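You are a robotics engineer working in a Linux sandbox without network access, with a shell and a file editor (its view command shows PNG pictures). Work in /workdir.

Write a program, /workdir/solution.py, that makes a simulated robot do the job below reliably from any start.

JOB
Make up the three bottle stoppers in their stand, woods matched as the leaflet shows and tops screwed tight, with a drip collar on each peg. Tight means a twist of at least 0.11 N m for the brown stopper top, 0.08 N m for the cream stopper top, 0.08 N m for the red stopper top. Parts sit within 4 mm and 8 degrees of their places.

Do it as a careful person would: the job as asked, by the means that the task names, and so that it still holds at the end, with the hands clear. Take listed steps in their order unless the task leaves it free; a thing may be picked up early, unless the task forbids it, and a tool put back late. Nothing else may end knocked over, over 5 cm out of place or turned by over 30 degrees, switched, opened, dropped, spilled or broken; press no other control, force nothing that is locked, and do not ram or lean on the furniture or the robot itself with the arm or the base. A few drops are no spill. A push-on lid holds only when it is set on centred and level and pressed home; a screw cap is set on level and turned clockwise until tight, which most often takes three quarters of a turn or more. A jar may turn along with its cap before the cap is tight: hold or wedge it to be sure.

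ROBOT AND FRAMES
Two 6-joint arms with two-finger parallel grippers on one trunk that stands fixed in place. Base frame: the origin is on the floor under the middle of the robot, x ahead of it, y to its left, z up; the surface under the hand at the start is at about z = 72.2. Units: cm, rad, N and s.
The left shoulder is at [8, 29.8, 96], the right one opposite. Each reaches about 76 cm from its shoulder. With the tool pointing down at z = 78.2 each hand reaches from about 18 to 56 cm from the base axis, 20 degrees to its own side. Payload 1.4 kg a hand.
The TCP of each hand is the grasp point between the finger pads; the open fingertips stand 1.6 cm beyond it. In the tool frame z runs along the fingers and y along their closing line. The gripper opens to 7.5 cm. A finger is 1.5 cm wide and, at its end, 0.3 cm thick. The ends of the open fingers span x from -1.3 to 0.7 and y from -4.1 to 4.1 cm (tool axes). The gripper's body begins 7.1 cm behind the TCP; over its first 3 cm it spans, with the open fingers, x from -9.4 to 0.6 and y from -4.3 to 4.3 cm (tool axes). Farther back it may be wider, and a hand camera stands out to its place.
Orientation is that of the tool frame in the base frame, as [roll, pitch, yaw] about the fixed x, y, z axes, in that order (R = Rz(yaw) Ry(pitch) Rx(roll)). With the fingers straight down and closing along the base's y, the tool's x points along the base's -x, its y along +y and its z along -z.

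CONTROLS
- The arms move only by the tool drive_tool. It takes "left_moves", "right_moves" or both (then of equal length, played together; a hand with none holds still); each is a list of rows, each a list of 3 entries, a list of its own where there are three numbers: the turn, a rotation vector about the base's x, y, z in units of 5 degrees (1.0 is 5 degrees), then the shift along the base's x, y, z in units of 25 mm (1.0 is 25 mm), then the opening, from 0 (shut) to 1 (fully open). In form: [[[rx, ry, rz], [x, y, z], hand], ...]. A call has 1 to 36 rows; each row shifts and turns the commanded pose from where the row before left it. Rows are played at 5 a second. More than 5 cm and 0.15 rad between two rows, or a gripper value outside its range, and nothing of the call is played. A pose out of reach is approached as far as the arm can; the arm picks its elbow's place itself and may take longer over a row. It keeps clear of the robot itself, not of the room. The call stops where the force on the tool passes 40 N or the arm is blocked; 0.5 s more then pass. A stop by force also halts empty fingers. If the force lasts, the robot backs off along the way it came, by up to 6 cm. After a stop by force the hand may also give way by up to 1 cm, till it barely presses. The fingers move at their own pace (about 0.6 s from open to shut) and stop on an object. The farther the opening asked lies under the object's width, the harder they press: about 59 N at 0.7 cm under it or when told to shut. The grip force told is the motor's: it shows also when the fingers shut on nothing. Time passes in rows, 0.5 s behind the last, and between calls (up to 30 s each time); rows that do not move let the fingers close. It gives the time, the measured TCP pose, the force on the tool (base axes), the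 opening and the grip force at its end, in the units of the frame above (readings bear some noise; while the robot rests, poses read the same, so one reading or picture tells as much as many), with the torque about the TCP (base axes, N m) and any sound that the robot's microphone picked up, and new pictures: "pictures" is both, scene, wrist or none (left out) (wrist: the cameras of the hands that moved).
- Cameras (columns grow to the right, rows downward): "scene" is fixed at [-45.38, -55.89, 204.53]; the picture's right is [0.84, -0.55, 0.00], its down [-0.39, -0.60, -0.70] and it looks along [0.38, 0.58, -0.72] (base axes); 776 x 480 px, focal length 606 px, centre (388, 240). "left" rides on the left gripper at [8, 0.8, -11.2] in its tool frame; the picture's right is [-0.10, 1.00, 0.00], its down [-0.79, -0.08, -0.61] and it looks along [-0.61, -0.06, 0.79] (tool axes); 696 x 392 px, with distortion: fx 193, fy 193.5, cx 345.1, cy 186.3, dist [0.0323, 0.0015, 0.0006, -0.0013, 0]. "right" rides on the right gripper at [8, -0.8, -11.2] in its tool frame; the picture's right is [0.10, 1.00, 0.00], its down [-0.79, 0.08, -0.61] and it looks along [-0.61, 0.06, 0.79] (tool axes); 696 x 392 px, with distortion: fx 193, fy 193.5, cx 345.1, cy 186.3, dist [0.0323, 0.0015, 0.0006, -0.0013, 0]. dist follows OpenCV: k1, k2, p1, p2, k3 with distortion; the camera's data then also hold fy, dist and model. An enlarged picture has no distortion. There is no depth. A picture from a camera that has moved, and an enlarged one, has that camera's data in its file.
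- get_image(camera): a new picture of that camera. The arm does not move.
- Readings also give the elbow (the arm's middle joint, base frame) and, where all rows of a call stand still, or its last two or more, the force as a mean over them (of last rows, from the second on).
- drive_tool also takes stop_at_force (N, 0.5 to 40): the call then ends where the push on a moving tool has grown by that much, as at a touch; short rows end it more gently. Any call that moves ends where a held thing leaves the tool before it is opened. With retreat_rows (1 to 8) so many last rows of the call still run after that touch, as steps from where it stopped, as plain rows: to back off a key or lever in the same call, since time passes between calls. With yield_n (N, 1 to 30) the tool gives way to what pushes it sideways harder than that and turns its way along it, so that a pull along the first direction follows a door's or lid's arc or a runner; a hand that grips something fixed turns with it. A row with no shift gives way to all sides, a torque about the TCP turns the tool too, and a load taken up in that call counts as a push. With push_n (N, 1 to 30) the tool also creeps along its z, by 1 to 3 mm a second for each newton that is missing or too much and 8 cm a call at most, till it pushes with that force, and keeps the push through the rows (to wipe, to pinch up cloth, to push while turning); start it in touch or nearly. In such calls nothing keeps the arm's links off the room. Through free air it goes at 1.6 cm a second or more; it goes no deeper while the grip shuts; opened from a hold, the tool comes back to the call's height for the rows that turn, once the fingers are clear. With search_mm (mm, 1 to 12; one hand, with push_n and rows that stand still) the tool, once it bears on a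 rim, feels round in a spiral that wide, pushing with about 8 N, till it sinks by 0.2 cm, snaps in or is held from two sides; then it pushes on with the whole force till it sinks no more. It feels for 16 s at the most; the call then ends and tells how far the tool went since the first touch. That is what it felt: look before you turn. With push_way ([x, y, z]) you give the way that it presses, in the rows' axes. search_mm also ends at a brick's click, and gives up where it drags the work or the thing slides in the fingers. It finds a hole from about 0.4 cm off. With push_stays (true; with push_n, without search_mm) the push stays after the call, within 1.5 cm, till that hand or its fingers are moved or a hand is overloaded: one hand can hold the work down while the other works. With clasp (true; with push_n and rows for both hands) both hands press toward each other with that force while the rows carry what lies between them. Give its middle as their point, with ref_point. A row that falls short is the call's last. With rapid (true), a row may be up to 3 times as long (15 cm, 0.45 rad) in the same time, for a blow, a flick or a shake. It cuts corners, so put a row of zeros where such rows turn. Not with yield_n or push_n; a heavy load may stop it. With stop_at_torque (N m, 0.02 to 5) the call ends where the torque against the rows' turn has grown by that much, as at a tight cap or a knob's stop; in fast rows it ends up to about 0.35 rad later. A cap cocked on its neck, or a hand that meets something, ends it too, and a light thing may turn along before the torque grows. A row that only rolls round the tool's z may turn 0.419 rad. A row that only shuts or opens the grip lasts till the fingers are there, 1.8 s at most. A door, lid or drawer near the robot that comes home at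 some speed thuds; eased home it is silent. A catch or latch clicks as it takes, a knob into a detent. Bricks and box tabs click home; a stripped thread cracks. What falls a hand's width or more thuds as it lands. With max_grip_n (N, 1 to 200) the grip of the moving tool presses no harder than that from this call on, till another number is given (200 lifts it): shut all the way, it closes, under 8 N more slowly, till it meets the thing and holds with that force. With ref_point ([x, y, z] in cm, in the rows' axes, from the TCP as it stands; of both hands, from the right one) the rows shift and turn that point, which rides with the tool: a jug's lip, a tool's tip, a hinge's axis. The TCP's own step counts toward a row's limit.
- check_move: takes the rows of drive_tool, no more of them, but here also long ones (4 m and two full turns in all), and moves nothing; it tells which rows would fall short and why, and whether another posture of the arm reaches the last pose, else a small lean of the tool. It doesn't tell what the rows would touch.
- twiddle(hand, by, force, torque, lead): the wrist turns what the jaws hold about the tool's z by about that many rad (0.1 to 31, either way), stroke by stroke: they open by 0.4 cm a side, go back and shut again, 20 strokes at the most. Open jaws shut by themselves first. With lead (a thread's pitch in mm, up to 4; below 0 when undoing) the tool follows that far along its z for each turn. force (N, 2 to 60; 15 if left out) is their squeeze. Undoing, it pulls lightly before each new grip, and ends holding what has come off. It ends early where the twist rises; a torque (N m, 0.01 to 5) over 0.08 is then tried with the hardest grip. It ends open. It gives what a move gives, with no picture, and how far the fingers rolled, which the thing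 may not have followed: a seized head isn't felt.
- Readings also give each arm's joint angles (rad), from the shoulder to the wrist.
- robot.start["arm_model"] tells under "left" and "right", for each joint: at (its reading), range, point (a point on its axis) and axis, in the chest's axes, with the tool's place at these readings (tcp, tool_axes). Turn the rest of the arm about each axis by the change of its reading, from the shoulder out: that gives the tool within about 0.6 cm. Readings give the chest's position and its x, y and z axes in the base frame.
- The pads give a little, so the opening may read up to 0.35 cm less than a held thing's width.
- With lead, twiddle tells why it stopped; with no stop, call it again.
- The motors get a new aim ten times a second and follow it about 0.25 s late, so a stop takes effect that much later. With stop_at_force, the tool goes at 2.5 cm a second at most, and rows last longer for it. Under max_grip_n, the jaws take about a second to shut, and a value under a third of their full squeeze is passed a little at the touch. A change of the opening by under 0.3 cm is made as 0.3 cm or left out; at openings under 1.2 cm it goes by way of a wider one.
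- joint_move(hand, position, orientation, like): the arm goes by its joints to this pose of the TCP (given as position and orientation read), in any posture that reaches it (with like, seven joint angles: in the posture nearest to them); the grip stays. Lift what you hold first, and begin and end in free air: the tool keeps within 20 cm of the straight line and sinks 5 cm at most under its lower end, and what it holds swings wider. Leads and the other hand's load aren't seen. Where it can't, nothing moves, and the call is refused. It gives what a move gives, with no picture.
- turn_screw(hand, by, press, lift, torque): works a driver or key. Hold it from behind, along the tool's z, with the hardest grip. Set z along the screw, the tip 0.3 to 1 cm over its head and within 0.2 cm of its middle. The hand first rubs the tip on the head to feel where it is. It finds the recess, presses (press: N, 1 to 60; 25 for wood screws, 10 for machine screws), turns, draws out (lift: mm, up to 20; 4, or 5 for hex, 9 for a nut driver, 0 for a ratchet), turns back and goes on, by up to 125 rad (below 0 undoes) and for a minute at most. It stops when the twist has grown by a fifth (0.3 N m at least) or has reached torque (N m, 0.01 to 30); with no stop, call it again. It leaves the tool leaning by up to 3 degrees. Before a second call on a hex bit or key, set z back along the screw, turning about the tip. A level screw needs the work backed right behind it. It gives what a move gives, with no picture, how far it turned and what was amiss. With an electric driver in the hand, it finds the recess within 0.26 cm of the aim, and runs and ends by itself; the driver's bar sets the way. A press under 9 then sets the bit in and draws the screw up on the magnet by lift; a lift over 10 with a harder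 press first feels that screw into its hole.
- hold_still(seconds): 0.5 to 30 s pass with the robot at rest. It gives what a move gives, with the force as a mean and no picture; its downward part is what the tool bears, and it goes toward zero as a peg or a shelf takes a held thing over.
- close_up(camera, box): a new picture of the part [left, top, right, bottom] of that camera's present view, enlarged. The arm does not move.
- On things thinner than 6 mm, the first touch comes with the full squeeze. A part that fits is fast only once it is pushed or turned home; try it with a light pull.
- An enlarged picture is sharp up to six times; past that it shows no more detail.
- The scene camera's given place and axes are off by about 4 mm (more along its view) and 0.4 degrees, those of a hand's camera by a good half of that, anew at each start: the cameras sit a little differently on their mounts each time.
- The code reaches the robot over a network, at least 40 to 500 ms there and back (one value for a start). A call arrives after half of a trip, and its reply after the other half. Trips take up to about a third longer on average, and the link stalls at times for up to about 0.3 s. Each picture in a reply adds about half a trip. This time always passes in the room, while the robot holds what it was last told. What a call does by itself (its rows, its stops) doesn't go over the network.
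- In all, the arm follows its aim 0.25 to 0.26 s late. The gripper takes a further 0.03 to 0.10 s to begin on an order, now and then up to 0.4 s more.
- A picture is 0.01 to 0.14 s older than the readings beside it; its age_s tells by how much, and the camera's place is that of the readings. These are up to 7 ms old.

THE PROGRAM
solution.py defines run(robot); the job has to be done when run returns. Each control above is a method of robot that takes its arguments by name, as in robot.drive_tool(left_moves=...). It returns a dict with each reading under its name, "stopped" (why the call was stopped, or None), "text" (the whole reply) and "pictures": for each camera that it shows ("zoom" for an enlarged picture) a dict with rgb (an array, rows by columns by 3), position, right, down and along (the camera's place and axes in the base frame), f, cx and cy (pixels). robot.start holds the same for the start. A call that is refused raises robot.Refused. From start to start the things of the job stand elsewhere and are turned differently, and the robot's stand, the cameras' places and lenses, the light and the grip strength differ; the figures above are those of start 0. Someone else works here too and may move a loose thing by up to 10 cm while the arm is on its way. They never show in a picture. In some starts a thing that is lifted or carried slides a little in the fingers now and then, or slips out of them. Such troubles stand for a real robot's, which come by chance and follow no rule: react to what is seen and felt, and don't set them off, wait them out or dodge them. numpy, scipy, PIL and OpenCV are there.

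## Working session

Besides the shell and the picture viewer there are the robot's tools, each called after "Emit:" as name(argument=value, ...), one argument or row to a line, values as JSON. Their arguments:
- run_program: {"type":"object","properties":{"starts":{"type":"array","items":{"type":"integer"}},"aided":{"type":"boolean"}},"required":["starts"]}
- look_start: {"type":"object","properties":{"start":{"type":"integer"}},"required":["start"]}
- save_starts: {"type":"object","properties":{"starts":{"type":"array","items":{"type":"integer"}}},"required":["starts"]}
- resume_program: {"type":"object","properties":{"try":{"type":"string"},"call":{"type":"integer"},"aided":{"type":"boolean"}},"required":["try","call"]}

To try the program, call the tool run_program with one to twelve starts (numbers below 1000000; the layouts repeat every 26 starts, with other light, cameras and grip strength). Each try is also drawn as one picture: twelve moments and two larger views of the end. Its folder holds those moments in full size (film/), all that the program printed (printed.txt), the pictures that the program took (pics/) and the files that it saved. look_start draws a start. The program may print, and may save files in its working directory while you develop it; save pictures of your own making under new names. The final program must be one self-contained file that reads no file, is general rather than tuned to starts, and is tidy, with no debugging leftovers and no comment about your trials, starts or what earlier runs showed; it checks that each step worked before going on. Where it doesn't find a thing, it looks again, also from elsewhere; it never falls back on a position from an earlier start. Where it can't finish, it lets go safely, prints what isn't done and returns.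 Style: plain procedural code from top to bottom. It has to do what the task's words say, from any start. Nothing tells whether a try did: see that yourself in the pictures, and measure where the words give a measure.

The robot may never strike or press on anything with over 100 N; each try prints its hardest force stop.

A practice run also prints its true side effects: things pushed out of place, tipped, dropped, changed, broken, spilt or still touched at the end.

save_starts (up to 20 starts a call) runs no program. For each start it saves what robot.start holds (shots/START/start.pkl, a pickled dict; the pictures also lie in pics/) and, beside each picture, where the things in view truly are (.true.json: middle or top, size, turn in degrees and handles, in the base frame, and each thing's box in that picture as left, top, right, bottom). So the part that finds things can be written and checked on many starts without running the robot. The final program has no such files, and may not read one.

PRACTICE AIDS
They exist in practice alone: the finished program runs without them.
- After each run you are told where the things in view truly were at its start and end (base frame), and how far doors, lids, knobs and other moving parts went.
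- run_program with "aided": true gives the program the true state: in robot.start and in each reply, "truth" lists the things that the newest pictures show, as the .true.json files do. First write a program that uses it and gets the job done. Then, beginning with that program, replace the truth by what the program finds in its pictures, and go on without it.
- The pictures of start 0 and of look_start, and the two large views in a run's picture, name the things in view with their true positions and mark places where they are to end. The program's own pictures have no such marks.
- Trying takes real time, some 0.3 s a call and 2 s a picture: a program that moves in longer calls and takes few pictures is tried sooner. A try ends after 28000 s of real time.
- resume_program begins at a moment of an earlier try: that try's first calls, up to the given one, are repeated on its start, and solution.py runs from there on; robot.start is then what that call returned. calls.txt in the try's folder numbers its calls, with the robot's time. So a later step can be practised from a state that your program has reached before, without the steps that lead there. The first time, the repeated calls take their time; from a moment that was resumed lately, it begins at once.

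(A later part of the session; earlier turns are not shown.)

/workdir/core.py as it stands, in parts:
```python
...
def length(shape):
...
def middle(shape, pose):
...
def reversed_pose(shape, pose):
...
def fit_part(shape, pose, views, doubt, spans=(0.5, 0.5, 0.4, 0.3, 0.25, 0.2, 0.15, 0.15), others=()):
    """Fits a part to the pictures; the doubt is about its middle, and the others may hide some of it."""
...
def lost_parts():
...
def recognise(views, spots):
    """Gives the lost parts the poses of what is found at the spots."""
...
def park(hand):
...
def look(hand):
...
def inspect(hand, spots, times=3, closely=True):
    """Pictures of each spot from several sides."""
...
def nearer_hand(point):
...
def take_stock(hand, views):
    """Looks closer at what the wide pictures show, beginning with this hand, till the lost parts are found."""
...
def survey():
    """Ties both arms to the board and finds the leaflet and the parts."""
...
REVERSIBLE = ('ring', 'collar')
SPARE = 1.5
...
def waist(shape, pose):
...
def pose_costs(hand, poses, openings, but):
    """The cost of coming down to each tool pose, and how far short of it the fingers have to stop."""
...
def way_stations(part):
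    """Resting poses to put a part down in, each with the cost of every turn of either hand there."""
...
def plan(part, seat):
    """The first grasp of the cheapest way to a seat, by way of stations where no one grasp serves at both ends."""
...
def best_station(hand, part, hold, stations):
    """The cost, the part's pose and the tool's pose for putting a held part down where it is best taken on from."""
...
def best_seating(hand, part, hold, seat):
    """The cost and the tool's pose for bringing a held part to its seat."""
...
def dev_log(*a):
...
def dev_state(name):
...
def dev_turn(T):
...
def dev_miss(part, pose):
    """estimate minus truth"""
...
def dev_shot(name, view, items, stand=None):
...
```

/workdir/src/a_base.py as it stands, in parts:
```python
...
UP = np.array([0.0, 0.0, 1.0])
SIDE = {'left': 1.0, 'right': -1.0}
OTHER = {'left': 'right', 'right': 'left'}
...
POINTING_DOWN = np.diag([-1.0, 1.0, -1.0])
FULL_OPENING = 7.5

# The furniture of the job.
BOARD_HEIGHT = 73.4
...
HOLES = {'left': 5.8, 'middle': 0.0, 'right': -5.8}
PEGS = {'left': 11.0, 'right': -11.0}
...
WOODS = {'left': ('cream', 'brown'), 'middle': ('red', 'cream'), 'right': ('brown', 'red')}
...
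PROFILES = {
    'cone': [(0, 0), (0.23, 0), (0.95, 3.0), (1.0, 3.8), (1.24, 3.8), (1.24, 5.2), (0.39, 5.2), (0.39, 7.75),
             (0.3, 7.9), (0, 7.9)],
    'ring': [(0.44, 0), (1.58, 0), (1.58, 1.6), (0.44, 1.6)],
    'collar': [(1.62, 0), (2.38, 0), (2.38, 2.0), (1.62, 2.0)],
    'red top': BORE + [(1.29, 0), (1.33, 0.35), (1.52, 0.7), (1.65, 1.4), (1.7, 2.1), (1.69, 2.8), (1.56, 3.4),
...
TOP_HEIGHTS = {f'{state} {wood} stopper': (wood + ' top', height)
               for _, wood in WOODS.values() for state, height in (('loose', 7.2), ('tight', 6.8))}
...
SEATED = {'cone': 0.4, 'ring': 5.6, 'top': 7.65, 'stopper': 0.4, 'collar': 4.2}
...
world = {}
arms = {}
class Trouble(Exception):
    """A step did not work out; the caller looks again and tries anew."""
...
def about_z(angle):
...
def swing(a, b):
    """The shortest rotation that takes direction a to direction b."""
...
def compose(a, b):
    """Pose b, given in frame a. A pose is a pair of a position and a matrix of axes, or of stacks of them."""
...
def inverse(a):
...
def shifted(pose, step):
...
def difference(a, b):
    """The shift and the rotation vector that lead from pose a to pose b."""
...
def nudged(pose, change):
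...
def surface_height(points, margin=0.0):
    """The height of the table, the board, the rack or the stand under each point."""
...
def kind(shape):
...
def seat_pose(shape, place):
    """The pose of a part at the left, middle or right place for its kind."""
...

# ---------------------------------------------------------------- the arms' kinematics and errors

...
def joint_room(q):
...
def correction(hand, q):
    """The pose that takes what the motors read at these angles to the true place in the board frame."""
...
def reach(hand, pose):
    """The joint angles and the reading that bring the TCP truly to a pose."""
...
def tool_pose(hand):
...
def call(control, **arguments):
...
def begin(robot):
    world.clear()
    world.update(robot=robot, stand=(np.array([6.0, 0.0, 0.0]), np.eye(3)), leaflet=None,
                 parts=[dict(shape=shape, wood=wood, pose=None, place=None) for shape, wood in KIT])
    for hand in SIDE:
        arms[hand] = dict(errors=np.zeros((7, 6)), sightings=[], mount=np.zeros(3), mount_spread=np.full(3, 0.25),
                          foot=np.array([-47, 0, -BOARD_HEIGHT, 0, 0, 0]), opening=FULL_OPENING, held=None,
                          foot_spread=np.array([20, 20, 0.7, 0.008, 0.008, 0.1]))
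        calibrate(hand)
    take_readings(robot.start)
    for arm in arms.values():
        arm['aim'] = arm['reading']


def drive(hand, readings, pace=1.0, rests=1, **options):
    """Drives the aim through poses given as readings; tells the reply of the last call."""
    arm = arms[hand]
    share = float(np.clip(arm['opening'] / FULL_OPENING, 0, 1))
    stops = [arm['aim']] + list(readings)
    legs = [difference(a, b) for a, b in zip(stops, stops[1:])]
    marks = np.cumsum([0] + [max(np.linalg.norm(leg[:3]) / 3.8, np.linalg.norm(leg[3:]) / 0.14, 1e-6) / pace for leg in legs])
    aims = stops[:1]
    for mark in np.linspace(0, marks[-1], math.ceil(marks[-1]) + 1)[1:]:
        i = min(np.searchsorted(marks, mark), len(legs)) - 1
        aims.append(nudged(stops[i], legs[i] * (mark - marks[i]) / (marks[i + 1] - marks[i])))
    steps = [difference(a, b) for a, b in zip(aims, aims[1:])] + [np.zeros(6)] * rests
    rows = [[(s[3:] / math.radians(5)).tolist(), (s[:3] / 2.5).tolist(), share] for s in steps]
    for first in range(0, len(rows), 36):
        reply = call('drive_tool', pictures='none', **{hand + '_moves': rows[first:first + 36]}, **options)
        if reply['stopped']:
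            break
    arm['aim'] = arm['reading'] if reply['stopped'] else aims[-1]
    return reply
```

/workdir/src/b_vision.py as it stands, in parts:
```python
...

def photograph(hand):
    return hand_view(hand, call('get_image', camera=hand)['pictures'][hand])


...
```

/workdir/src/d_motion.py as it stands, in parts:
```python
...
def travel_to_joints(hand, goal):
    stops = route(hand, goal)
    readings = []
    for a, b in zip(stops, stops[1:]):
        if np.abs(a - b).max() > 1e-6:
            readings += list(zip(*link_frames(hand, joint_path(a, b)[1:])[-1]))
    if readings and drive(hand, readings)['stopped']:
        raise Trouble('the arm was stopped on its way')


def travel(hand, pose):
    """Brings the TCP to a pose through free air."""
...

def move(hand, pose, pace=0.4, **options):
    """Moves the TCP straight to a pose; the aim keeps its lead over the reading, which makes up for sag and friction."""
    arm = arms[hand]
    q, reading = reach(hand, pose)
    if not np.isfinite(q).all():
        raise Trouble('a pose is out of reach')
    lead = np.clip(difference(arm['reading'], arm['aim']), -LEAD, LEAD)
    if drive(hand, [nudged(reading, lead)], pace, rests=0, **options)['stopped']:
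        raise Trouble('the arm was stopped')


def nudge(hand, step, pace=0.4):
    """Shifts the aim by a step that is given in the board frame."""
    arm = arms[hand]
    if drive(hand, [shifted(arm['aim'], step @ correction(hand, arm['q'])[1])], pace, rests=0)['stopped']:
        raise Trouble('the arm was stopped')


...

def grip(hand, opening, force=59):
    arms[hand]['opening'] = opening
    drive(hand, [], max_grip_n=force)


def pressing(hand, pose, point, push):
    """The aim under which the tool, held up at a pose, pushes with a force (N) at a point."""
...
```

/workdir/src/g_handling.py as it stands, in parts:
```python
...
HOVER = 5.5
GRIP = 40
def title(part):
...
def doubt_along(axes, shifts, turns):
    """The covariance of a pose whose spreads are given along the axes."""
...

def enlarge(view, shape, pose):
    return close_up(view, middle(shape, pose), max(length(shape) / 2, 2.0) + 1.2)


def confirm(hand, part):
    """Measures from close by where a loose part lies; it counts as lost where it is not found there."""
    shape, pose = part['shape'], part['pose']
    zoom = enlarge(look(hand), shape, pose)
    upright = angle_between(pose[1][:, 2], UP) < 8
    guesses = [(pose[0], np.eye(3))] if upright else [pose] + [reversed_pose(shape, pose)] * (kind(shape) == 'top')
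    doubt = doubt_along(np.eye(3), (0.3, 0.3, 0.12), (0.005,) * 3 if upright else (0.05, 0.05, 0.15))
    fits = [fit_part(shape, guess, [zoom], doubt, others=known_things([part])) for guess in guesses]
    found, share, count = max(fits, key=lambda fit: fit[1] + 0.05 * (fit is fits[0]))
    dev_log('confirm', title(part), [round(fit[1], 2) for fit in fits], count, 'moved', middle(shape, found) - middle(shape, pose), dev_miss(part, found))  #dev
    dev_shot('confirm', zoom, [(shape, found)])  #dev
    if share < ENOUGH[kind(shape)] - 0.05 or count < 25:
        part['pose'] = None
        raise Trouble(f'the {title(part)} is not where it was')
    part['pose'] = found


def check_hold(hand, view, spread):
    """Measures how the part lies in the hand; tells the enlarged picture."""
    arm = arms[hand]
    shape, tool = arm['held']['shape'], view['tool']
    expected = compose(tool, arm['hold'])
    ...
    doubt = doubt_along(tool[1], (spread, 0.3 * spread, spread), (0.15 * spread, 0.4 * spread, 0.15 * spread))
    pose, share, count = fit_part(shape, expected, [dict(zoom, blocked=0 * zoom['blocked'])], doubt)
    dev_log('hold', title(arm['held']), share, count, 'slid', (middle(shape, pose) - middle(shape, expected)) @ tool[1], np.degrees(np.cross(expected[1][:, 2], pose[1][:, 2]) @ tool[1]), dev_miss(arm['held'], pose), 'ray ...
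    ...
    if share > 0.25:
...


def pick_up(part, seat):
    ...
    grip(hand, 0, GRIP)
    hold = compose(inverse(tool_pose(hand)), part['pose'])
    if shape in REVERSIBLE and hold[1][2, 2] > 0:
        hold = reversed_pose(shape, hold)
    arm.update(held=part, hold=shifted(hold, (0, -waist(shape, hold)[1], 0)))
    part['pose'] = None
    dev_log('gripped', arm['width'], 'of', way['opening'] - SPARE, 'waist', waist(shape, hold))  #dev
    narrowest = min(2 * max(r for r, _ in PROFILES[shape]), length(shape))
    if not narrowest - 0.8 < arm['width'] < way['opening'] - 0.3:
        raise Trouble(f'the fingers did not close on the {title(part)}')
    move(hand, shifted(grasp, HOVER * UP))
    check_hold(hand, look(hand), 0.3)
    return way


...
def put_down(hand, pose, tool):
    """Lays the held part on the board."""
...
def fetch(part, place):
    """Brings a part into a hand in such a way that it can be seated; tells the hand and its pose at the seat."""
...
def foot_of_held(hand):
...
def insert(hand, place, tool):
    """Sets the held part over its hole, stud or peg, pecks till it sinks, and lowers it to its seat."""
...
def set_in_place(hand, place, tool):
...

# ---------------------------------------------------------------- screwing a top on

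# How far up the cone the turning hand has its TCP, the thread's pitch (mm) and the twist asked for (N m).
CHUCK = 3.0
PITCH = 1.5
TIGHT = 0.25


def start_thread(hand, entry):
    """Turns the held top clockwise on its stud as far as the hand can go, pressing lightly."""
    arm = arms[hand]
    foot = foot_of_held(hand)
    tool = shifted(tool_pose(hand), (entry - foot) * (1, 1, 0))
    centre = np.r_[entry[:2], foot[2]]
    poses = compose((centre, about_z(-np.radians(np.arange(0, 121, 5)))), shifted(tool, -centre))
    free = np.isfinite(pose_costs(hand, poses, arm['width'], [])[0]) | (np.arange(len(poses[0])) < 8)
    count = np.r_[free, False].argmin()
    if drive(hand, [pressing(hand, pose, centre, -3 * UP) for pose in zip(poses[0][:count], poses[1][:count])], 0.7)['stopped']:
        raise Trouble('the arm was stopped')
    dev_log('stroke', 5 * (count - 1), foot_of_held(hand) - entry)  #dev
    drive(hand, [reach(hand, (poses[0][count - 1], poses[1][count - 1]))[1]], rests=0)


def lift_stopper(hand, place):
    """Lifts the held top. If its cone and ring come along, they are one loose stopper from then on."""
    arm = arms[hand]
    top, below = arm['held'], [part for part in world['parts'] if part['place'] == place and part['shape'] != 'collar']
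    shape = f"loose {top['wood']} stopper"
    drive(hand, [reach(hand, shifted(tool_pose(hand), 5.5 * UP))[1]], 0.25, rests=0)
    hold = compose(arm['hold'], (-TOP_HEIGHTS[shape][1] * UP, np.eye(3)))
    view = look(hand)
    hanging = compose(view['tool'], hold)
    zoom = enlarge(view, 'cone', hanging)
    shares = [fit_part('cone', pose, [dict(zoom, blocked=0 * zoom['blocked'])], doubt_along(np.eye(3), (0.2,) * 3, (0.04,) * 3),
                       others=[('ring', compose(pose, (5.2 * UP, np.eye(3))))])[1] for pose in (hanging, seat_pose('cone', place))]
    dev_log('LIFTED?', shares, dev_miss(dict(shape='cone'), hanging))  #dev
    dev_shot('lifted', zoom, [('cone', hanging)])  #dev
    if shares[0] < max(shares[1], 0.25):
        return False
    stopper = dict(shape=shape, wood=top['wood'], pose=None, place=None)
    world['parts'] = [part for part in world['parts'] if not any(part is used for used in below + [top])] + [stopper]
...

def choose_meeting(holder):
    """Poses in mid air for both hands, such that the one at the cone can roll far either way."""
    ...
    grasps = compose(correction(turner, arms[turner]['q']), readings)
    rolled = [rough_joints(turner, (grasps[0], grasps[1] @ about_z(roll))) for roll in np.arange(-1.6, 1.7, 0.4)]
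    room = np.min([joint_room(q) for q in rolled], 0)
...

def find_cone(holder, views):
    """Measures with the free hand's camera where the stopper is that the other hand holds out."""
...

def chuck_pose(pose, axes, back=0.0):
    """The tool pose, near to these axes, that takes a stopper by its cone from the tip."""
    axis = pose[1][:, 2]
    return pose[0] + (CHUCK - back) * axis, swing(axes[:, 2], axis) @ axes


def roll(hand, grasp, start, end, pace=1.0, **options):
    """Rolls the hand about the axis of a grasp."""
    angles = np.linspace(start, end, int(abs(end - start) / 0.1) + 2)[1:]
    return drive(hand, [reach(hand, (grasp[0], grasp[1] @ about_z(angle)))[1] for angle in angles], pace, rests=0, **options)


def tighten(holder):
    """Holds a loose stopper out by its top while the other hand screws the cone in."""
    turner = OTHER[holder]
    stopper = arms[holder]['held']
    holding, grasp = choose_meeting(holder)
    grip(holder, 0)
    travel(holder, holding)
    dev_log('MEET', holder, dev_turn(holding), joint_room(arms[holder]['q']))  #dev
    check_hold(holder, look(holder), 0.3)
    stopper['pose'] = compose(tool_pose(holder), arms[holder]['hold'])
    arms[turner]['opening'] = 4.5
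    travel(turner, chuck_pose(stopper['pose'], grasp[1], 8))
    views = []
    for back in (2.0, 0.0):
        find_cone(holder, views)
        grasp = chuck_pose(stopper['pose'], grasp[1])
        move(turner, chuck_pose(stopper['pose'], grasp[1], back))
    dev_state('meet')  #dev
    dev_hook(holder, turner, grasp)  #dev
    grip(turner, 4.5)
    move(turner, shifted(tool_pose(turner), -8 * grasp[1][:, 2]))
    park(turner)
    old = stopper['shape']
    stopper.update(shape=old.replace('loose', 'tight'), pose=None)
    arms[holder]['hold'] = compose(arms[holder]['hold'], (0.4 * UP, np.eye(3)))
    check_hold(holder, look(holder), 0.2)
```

View /workdir/v/m.png

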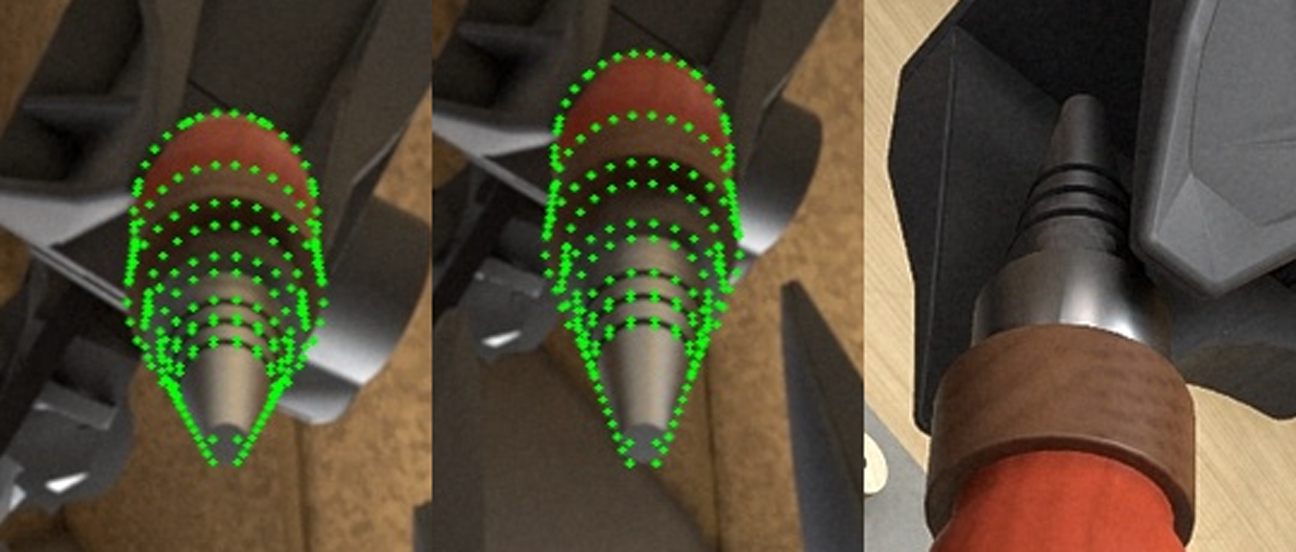

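```bash
cd /workdir && python - <<'EOF'
s = open('src/g_handling.py').read()
a = s.index('# ---------------------------------------------------------------- screwing a top on')
head = s[:a].rstrip('\n') + '\n'
old_meet = s[s.index('def choose_meeting'):s.index('def find_cone')]
open('src/g_handling.py', 'w').write(head)
open('src/h_screwing.py', 'w').write('''# ---------------------------------------------------------------- screwing a top on

# How far up the cone the turning hand has its TCP, how far it rolls either way (rad), and the thread's pitch.
CHUCK = 3.0
SWEEP = 1.5
PITCH = 0.15
FLANGE = 2.48
# The twist (N m) that the arms have to feel; it leaves a margin over what the job asks for.
TIGHT = 0.18


def start_thread(hand, entry):
    """Turns the held top clockwise on its stud as far as the hand can go, pressing lightly."""
    arm = arms[hand]
    foot = foot_of_held(hand)
    tool = shifted(tool_pose(hand), (entry - foot) * (1, 1, 0))
    centre = np.r_[entry[:2], foot[2]]
    poses = compose((centre, about_z(-np.radians(np.arange(0, 121, 5)))), shifted(tool, -centre))
    free = np.isfinite(pose_costs(hand, poses, arm['width'], [])[0]) | (np.arange(len(poses[0])) < 8)
    count = np.r_[free, False].argmin()
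    drive(hand, [pressing(hand, pose, centre, -3 * UP) for pose in zip(poses[0][:count], poses[1][:count])], 0.7)
    dev_log('stroke', 5 * (count - 1), foot_of_held(hand) - entry)  #dev
    drive(hand, [reach(hand, (poses[0][count - 1], poses[1][count - 1]))[1]], rests=0)


def lift_stopper(hand, place):
    """Lifts the held top. If its cone and ring come along, they are one loose stopper from then on."""
    arm = arms[hand]
    top, below = arm['held'], stack_at(place)
    shape = f"loose {top['wood']} stopper"
    drive(hand, [reach(hand, shifted(tool_pose(hand), HOVER * UP))[1]], 0.25, rests=0)
    hold = compose(arm['hold'], (-TOP_HEIGHTS[shape][1] * UP, np.eye(3)))
    view = look(hand)
    zoom = enlarge(view, 'cone', shifted(seat_pose('cone', place), 3 * UP))
    shares = []
    for pose in (compose(view['tool'], hold), seat_pose('cone', place)):
        things = [('cone', pose), ('ring', compose(pose, ((SEATED['ring'] - SEATED['cone']) * UP, np.eye(3)))),
                  (top['shape'], compose(view['tool'], arm['hold']))]
        shares.append([fit_part(*thing, [unmasked(zoom)], doubt_along(np.eye(3), (0.1,) * 3, (0.03,) * 3), (0.25, 0.2, 0.15, 0.1),
                                [other for other in things if other is not thing])[1] for thing in things[:2]])
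    dev_log('LIFTED?', np.array(shares).ravel(), dev_miss(dict(shape='cone'), compose(view['tool'], hold)))  #dev
    dev_shot('lifted', zoom, [('cone', compose(view['tool'], hold))])  #dev
    if sum(shares[0]) < sum(shares[1]):
        return False
    stopper = dict(shape=shape, wood=top['wood'], pose=None, place=None, trace=None)
    world['parts'] = [part for part in world['parts'] if not any(part is used for used in below + [top])] + [stopper]
    arm.update(held=stopper, hold=hold)
    return True


def screw_on(hand, place, tool):
    """Starts the held top on its stud till the cone hangs on it."""
    for _ in range(4):
        start_thread(hand, insert(hand, place, tool))
        if lift_stopper(hand, place):
            return
    raise Trouble(f"the {title(arms[hand]['held'])} does not take on its thread")


''' + old_meet.replace('''about_z(roll))) for roll in np.arange(-1.6, 1.7, 0.4)]''', '''about_z(angle))) for angle in np.linspace(-SWEEP, SWEEP, 9)]''') + '''def chuck_pose(pose, axes, back=0.0):
    """The tool pose, near to these axes, that takes a stopper by its cone from the tip."""
    axis = pose[1][:, 2]
    return pose[0] + (CHUCK - back) * axis, swing(axes[:, 2], axis) @ axes


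def reach_for_cone(turner, stopper, axes):
    """Slips the open fingers over the cone that the other hand holds out, looking twice; tells the grasp."""
    views = []
    for back in (2.0, 0.0):
        views.append(enlarge(look(turner), stopper['shape'], stopper['pose']))
        pose, share, count = fit_part(stopper['shape'], stopper['pose'], views, doubt_along(np.eye(3), (0.3,) * 3, (0.03,) * 3))
        dev_log('  seen', share, count, difference(stopper['pose'], pose), dev_miss(stopper, pose))  #dev
        dev_shot('meet', views[-1], [(stopper['shape'], pose)])  #dev
        if share > 0.25:
            stopper['pose'] = pose
        move(turner, chuck_pose(stopper['pose'], axes, back))
    return chuck_pose(stopper['pose'], axes)


def roll_hand(hand, grasp, start, end, pace=1.0, **options):
    """Rolls the hand about the axis of a grasp."""
    angles = np.linspace(start, end, int(abs(end - start) / 0.1) + 2)[1:]
    return drive(hand, [reach(hand, (grasp[0], grasp[1] @ about_z(angle)))[1] for angle in angles], pace, **options)


def screw_in(turner, grasp):
    """Turns the cone stroke by stroke till the fingers have twice slipped on it under a firm twist."""
    holder, arm = OTHER[turner], arms[turner]
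    angle, firm, unloaded = 0.0, 0, None
    for stroke in range(16):
        start = SWEEP - 0.9 if firm else -SWEEP
        roll_hand(turner, grasp, angle, start, 2.0, rests=0, rapid=True)
        reply = grip(turner, 0, GRIP if stroke < 11 else FULL_GRIP)
        if abs(arm['width'] - FLANGE) > 0.35:
            raise Trouble('the fingers did not close on the cone')
        if unloaded is None:
            unloaded = np.array(reply[holder + '_ft_torque'])
        reply, angle = roll_hand(turner, grasp, start, SWEEP, rests=2), SWEEP
        twist = (reply[holder + '_ft_torque'] - unloaded - reply[turner + '_ft_torque']) @ arm['reading'][1][:, 2] / 2
        dev_log('  twist', stroke, twist, np.array([reply[holder + '_ft_torque'] - unloaded, reply[turner + '_ft_torque']]) @ arm['reading'][1][:, 2], 'w', arm['width'], arms[holder]['width'], (tool_pose(turner)[0] - grasp[0]) @ grasp[1])  #dev
        grip(turner, CLEAR_OF_CONE)
        firm = firm + 1 if twist > TIGHT else 0
        if firm == 2:
            return roll_hand(turner, grasp, angle, 0.0, 2.0, rests=0, rapid=True)
        if stroke < 6:
            grasp = shifted(grasp, PITCH * SWEEP / math.pi * grasp[1][:, 2])
    raise Trouble('the top does not get tight')


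def tighten(holder):
    """Holds a loose stopper out by its top while the other hand screws the cone in."""
    turner, arm = OTHER[holder], arms[holder]
    stopper = arm['held']
    holding, grasp = choose_meeting(holder)
    grip(holder, 0)
    travel(holder, holding)
    dev_log('MEET', holder, dev_turn(holding), joint_room(arm['q']))  #dev
    check_hold(holder, look(holder), 0.3)
    stopper['pose'] = compose(tool_pose(holder), arm['hold'])
    arms[turner]['opening'] = CLEAR_OF_CONE
    try:
        travel(turner, chuck_pose(stopper['pose'], grasp[1], 8))
        screw_in(turner, reach_for_cone(turner, stopper, grasp[1]))
    finally:
        stopper['pose'] = None
        grip(turner, CLEAR_OF_CONE)
        move(turner, compose(tool_pose(turner), (-10 * UP, np.eye(3))), 0.8)
        park(turner)
    shapes = stopper['shape'], stopper['shape'].replace('loose', 'tight')
    stopper['shape'] = shapes[1]
    arm['hold'] = compose(arm['hold'], ((TOP_HEIGHTS[shapes[0]][1] - TOP_HEIGHTS[shapes[1]][1]) * UP, np.eye(3)))
    zoom = check_hold(holder, look(holder), 0.2)
    dev_log('TIGHT?', [fit_part(shape, compose(compose(zoom['tool'], arm['hold']), (-d * UP, np.eye(3))), [unmasked(zoom)], doubt_along(np.eye(3), (0.1,) * 3, (0.02,) * 3))[1] for shape, d in zip(shapes, (0.4, 0))])  #dev
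''')
s = open('src/h_screwing.py').read().replace("FLANGE = 2.48\n", "FLANGE = 2.48\nCLEAR_OF_CONE = 4.5\n")
open('src/h_screwing.py', 'w').write(s)

# drive raises on a stop
s = open('src/a_base.py').read()
s = s.replace('''        if reply['stopped']:
            break
    arm['aim'] = arm['reading'] if reply['stopped'] else aims[-1]
    return reply''', '''        if reply['stopped']:
            arm['aim'] = arm['reading']
            raise Trouble(f"the {hand} arm was stopped: {reply['stopped']}")
    arm['aim'] = aims[-1]
    return reply''')
s = s.replace("dict(shape=shape, wood=wood, pose=None, place=None) for", "dict(shape=shape, wood=wood, pose=None, place=None, trace=None) for")
s = s.replace("FULL_OPENING = 7.5\n", "FULL_OPENING = 7.5\nFULL_GRIP = 59\n")
s = s.replace('''# ---------------------------------------------------------------- the arms' kinematics and errors''', '''def stack_at(place):
    """The parts that sit at a hole, from the bottom up."""
    stack = [part for part in world['parts'] if part['place'] == place and part['shape'] != 'collar']
    return sorted(stack, key=lambda part: SEATED[kind(part['shape'])])


# ---------------------------------------------------------------- the arms' kinematics and errors''')
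open('src/a_base.py', 'w').write(s)

s = open('src/d_motion.py').read()
s = s.replace('''    if readings and drive(hand, readings)['stopped']:
        raise Trouble('the arm was stopped on its way')''', '''    if readings:
        drive(hand, readings)''')
s = s.replace('''def move(hand, pose, pace=0.4, **options):''', '''def move(hand, pose, pace=0.4):''')
s = s.replace('''    if drive(hand, [nudged(reading, lead)], pace, rests=0, **options)['stopped']:
        raise Trouble('the arm was stopped')''', '''    drive(hand, [nudged(reading, lead)], pace, rests=0)''')
s = s.replace('''    if drive(hand, [shifted(arm['aim'], step @ correction(hand, arm['q'])[1])], pace, rests=0)['stopped']:
        raise Trouble('the arm was stopped')''', '''    drive(hand, [shifted(arm['aim'], step @ correction(hand, arm['q'])[1])], pace, rests=0)''')
s = s.replace('''def grip(hand, opening, force=59):
    arms[hand]['opening'] = opening
    drive(hand, [], max_grip_n=force)''', '''def grip(hand, opening, force=FULL_GRIP):
    arms[hand]['opening'] = opening
    return drive(hand, [], max_grip_n=force)''')
open('src/d_motion.py', 'w').write(s)

s = open('src/b_vision.py').read()
s = s.replace('''def photograph(hand):''', '''def unmasked(view):
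    """The view for a thing that lies between the fingers."""
    return dict(view, blocked=np.zeros_like(view['blocked']))


def photograph(hand):''')
open('src/b_vision.py', 'w').write(s)

s = open('src/g_handling.py').read()
s = s.replace("[dict(zoom, blocked=0 * zoom['blocked'])]", "[unmasked(zoom)]")
s = s.replace('''def enlarge(view, shape, pose):''', '''def lose(part, trace):
    """Notes that a part has to be looked for, beginning at the pose where it was last."""
    part.update(pose=None, place=None, trace=trace)


def enlarge(view, shape, pose):''')
s = s.replace('''        part['pose'] = None
        raise Trouble(f'the {title(part)} is not where it was')''', '''        lose(part, pose)
        raise Trouble(f'the {title(part)} is not where it was')''')
s = s.replace('''    hold = compose(inverse(tool_pose(hand)), part['pose'])
    if shape in REVERSIBLE and hold[1][2, 2] > 0:
        hold = reversed_pose(shape, hold)
    arm.update(held=part, hold=shifted(hold, (0, -waist(shape, hold)[1], 0)))
    part['pose'] = None
    dev_log('gripped', arm['width'], 'of', way['opening'] - SPARE, 'waist', waist(shape, hold))  #dev
    narrowest = min(2 * max(r for r, _ in PROFILES[shape]), length(shape))
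    if not narrowest - 0.8 < arm['width'] < way['opening'] - 0.3:
        raise Trouble(f'the fingers did not close on the {title(part)}')
''', '''    hold = compose(inverse(tool_pose(hand)), part['pose'])
    lose(part, part['pose'])
    dev_log('gripped', arm['width'], 'of', way['opening'] - SPARE, 'waist', waist(shape, hold))  #dev
    narrowest = min(2 * max(r for r, _ in PROFILES[shape]), length(shape))
    if not narrowest - 0.8 < arm['width'] < way['opening'] - 0.3:
        grip(hand, way['opening'])
        raise Trouble(f'the fingers did not close on the {title(part)}')
    if shape in REVERSIBLE and hold[1][2, 2] > 0:
        hold = reversed_pose(shape, hold)
    arm.update(held=part, hold=shifted(hold, (0, -waist(shape, hold)[1], 0)))
''')
s = s.replace('''        part['pose'] = None
        raise Trouble(f'the {title(part)} does not sit at its place')''', '''        lose(part, seat)
        raise Trouble(f'the {title(part)} does not sit at its place')''')
open('src/g_handling.py', 'w').write(s)

open('src/i_job.py', 'w').write('''# ---------------------------------------------------------------- the job

ATTEMPTS = 4


def open_steps():
    """What is left to do: the stage on the leaflet, the place, and the parts that would serve."""
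    steps = []
    for place, (ring, top) in WOODS.items():
        stoppers = [part for part in world['parts'] if kind(part['shape']) == 'stopper' and part['wood'] == top]
        stage = 2 if stoppers else len(stack_at(place))
        wanted = [('cone', 'steel'), ('ring', ring), (top + ' top', top)][stage]
        parts = [part for part in world['parts'] if (part['shape'], part['wood']) == wanted and part['place'] is None]
        if not stoppers or stoppers[0]['place'] != place or stoppers[0]['shape'].startswith('loose'):
            steps.append((stage, place, stoppers or parts))
    collars = [part for part in world['parts'] if part['shape'] == 'collar']
    return steps + [(3, place, [part for part in collars if part['place'] is None])
                    for place in PEGS if all(part['place'] != place for part in collars)]


def choose_step(tries):
    """The stage, place and part of the easiest step of the earliest stage that can be worked on."""
    steps = [(stage, place, part) for stage, place, parts in open_steps() for part in parts
             if part['pose'] is not None and tries.count((stage, place)) < ATTEMPTS]
    steps = [step for step in steps if step[0] == min(stage for stage, _, _ in steps)]

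    def effort(step):
        stage, place, part = step
        way = plan(part, seat_pose(part['shape'], place))
        far_side_first = 0.1 * HOLES[place] * SIDE[way['hand']]
        dev_log('   option', title(part), place, way['hand'], way['cost'])  #dev
        return min(max(way['cost'], 4.0), 50.0) + far_side_first + 0.05 * min(way['cost'], 4.0) + 3 * tries.count((stage, place))

    return min(steps, key=effort) if len(steps) > 1 else (steps or [None])[0]


def do_step(place, part):
    hand, tool = fetch(part, place)
    if kind(part['shape']) == 'top':
        screw_on(hand, place, tool)
    if arms[hand]['held']['shape'].startswith('loose'):
        tighten(hand)
        tool = best_seating(hand, arms[hand]['held'], arms[hand]['hold'], seat_pose('stopper', place))[1]
    set_in_place(hand, place, tool)


def lay_aside(hand):
    """Puts a held stopper back in its hole, or any other part on a free spot."""
    arm = arms[hand]
    part = arm['held']
    check_hold(hand, look(hand), 0.4)
    if kind(part['shape']) == 'stopper':
        place = next(place for place, (_, top) in WOODS.items() if top == part['wood'])
        cost, tool = best_seating(hand, part, arm['hold'], seat_pose('stopper', place))
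        if cost < math.inf:
            return set_in_place(hand, place, tool)
    cost, pose, tool = best_station(hand, part, arm['hold'], [dict(station, **{'to come': 0.0}) for station in way_stations(part)])
    if cost == math.inf:
        raise Trouble(f'there is no place to put the {title(part)} down')
    put_down(hand, pose, tool)


def free_hands():
    """Lifts the hands clear, notes what they have dropped and lays aside what they still hold."""
    call('hold_still', seconds=0.5)
    for hand, arm in arms.items():
        if arm['held'] is not None and arm['width'] < 0.8:
            print(f"The {title(arm['held'])} slipped out of the fingers.")
            lose(arm['held'], compose(tool_pose(hand), arm['hold']))
            arm['held'] = None
        if arm['sightings'] and tool_pose(hand)[0][2] < 14:
            arm['aim'] = arm['reading']
            move(hand, shifted(tool_pose(hand), HOVER * UP))
        if arm['held'] is not None:
            lay_aside(hand)


def find_again():
    """Looks for lost parts round where they were last, then all over the board."""
    for part in world['parts']:
        if part['pose'] is None and part['trace'] is not None:
            spot = middle(part['shape'], part['trace'])
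            spot[2] = surface_height(spot) + 1.4
            hand = nearer_hand(spot)
            views = inspect(hand, [spot])
            recognise(views, [spot])
            take_stock(hand, views)
            part['trace'] = None
    if lost_parts():
        survey()


def run(robot):
    begin(robot)
    tries, troubles, searches = [], 0, 0
    while troubles < 25:
        try:
            if troubles:
                free_hands()
            if lost_parts() and searches < 8:
                searches += 1
                find_again()
                dev_state('found')  #dev
            step = choose_step(tries)
            if step is None:
                break
            tries.append(step[:2])
            dev_log('STEP', step[0], step[1], title(step[2]))  #dev
            do_step(*step[1:])
            dev_state(title(step[2]))  #dev
        except Trouble as trouble:
            troubles += 1
            print(f'Trying again: {trouble}.')
            dev_log('TROUBLE', trouble)  #dev
    for hand in SIDE:
        park(hand)
    left = open_steps()
    for stage, place, _ in left:
        print(f"Not done: the {place} {('cone', 'ring', 'top', 'collar')[stage]}.")
    if not left:
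        print('All three stoppers are made up and both collars are on their pegs.')
''')
EOF
python build.py
```

```text
(no output)
```

```bash
cd /workdir && python - <<'EOF'
s = open('src/i_job.py').read()
a = s.index('def run(robot):')
s = s[:a] + '''def run(robot):
    begin(robot)
    tries, troubles, in_order = [], 0, False
    while troubles < 25:
        try:
            if not in_order:
                free_hands()
                find_again()
                in_order = True
                dev_state('found')  #dev
            step = choose_step(tries)
            if step is None:
                break
            stage, place, part = step
            tries.append((stage, place))
            dev_log('STEP', stage, place, title(part))  #dev
            if part['pose'] is None:
                raise Trouble(f'the {title(part)} has not been found')
            do_step(place, part)
            dev_state(title(part))  #dev
        except Trouble as trouble:
            troubles, in_order = troubles + 1, False
            print(f'Trying again: {trouble}.')
            dev_log('TROUBLE', trouble)  #dev
    for hand in SIDE:
        park(hand)
    left = open_steps()
    for stage, place, _ in left:
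        print(f"Not done: the {place} {('cone', 'ring', 'top', 'collar')[stage]}.")
    if not left:
        print('All three stoppers are made up and both collars are on their pegs.')
'''
s = s.replace('''             if part['pose'] is not None and tries.count((stage, place)) < ATTEMPTS]''', '''             if tries.count((stage, place)) < ATTEMPTS]''')
s = s.replace('''        stage, place, part = step
        way = plan(''', '''        stage, place, part = step
        if part['pose'] is None:
            return math.inf
        way = plan(''')
s = s.replace("    call('hold_still', seconds=0.5)\n", "")
open('src/i_job.py', 'w').write(s)
EOF
python build.py
```

```text
(no output)
```

Emit:
run_program(
  starts=[13],
  aided=true,
)

```text
start 13: the program ran to its end; ended at 912 s after 699 calls; force stops 0; side effects: sp top1 is still touched; picture: runs/027_start13/film.png
truly, at the start (base frame, cm): steel stopper cone middle [41.6, 23.4, 77.3], turned -37.0 degrees; cream spacer ring middle [46.5, 39.2, 74.2], turned -34.0 degrees; steel stopper cone middle [63.3, 39.4, 77.3], turned 112.0 degrees; red spacer ring middle [45.3, 31.9, 74.2], turned -161.0 degrees; steel stopper cone middle [62.4, 30.9, 77.3], turned 127.0 degrees; brown spacer ring middle [36.3, 28.6, 74.2], turned 106.0 degrees; wide drip collar middle [41.9, -1.7, 74.4], turned -120.0 degrees; wide drip collar middle [57.0, -30.9, 74.4], turned -156.0 degrees; brown stopper top middle [37.5, -31.9, 75.1], turned -164.0 degrees; cream stopper top middle [37.8, -23.3, 75.1], turned 76.0 degrees; red stopper top middle [42.0, -15.1, 75.2], turned -74.0 degrees
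truly, at the end (base frame, cm): cream spacer ring middle [53.4, 9.7, 79.8], turned -150.0 degrees; steel stopper cone middle [20.2, 47.5, 90.8], turned -172.0 degrees; red spacer ring middle [20.8, 47.9, 92.7], turned -83.0 degrees; steel stopper cone middle [53.4, -1.9, 77.7], turned 129.0 degrees; brown spacer ring middle [53.5, -1.8, 79.8], turned 2.0 degrees; wide drip collar middle [41.9, -1.7, 74.4], turned -121.0 degrees; wide drip collar middle [57.0, -30.9, 74.4], turned -156.0 degrees; brown stopper top middle [53.4, 9.6, 82.8], turned 172.0 degrees; cream stopper top middle [21.9, 48.4, 95.7], turned -133.0 degrees; red stopper top middle [53.4, -1.9, 82.4], turned -72.0 degrees
Trying again: the fingers did not close on the cone.
Trying again: the right arm was stopped: stopped in row 22 (right hand): the held thing left the tool; the commanded pose is now the measured one.
Trying again: there is no place to put the loose cream stopper down.
Trying again: there is no place to put the loose cream stopper down.
Trying again: there is no place to put the loose cream stopper down.
Trying again: there is no place to put the loose cream stopper down.
Trying again: there is no place to put the loose cream stopper down.
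Trying again: there is no place to put the loose cream stopper down.
Trying again: there is no place to put the loose cream stopper down.
Trying again: there is no place to put the loose cream stopper down.
Trying again: there is no place to put the loose cream stopper down.
Trying again: there is no place to put the loose cream stopper down.
Trying again: there is no place to put the loose cream stopper down.
Trying again: there is no place to put the loose cream stopper down.
Trying again: there is no place to put the loose cream stopper down.
Trying again: there is no place to put the loose cream stopper down.
Trying again: there is no place to put the loose cream stopper down.
Trying again: there is no place to put the loose cream stopper down.
Trying again: there is no place to put the loose cream stopper down.
Trying again: there is no place to put the loose cream stopper down.
Trying again: there is no place to put the loose cream stopper down.
Trying again: there is no place to put the loose cream stopper down.
Trying again: there is no place to put the loose cream stopper down.
Trying again: there is no place to put the loose cream stopper down.
Trying again: there is no place to put the loose cream stopper down.
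Not done: the middle top.
Not done: the left collar.
Not done: the right collar.
```

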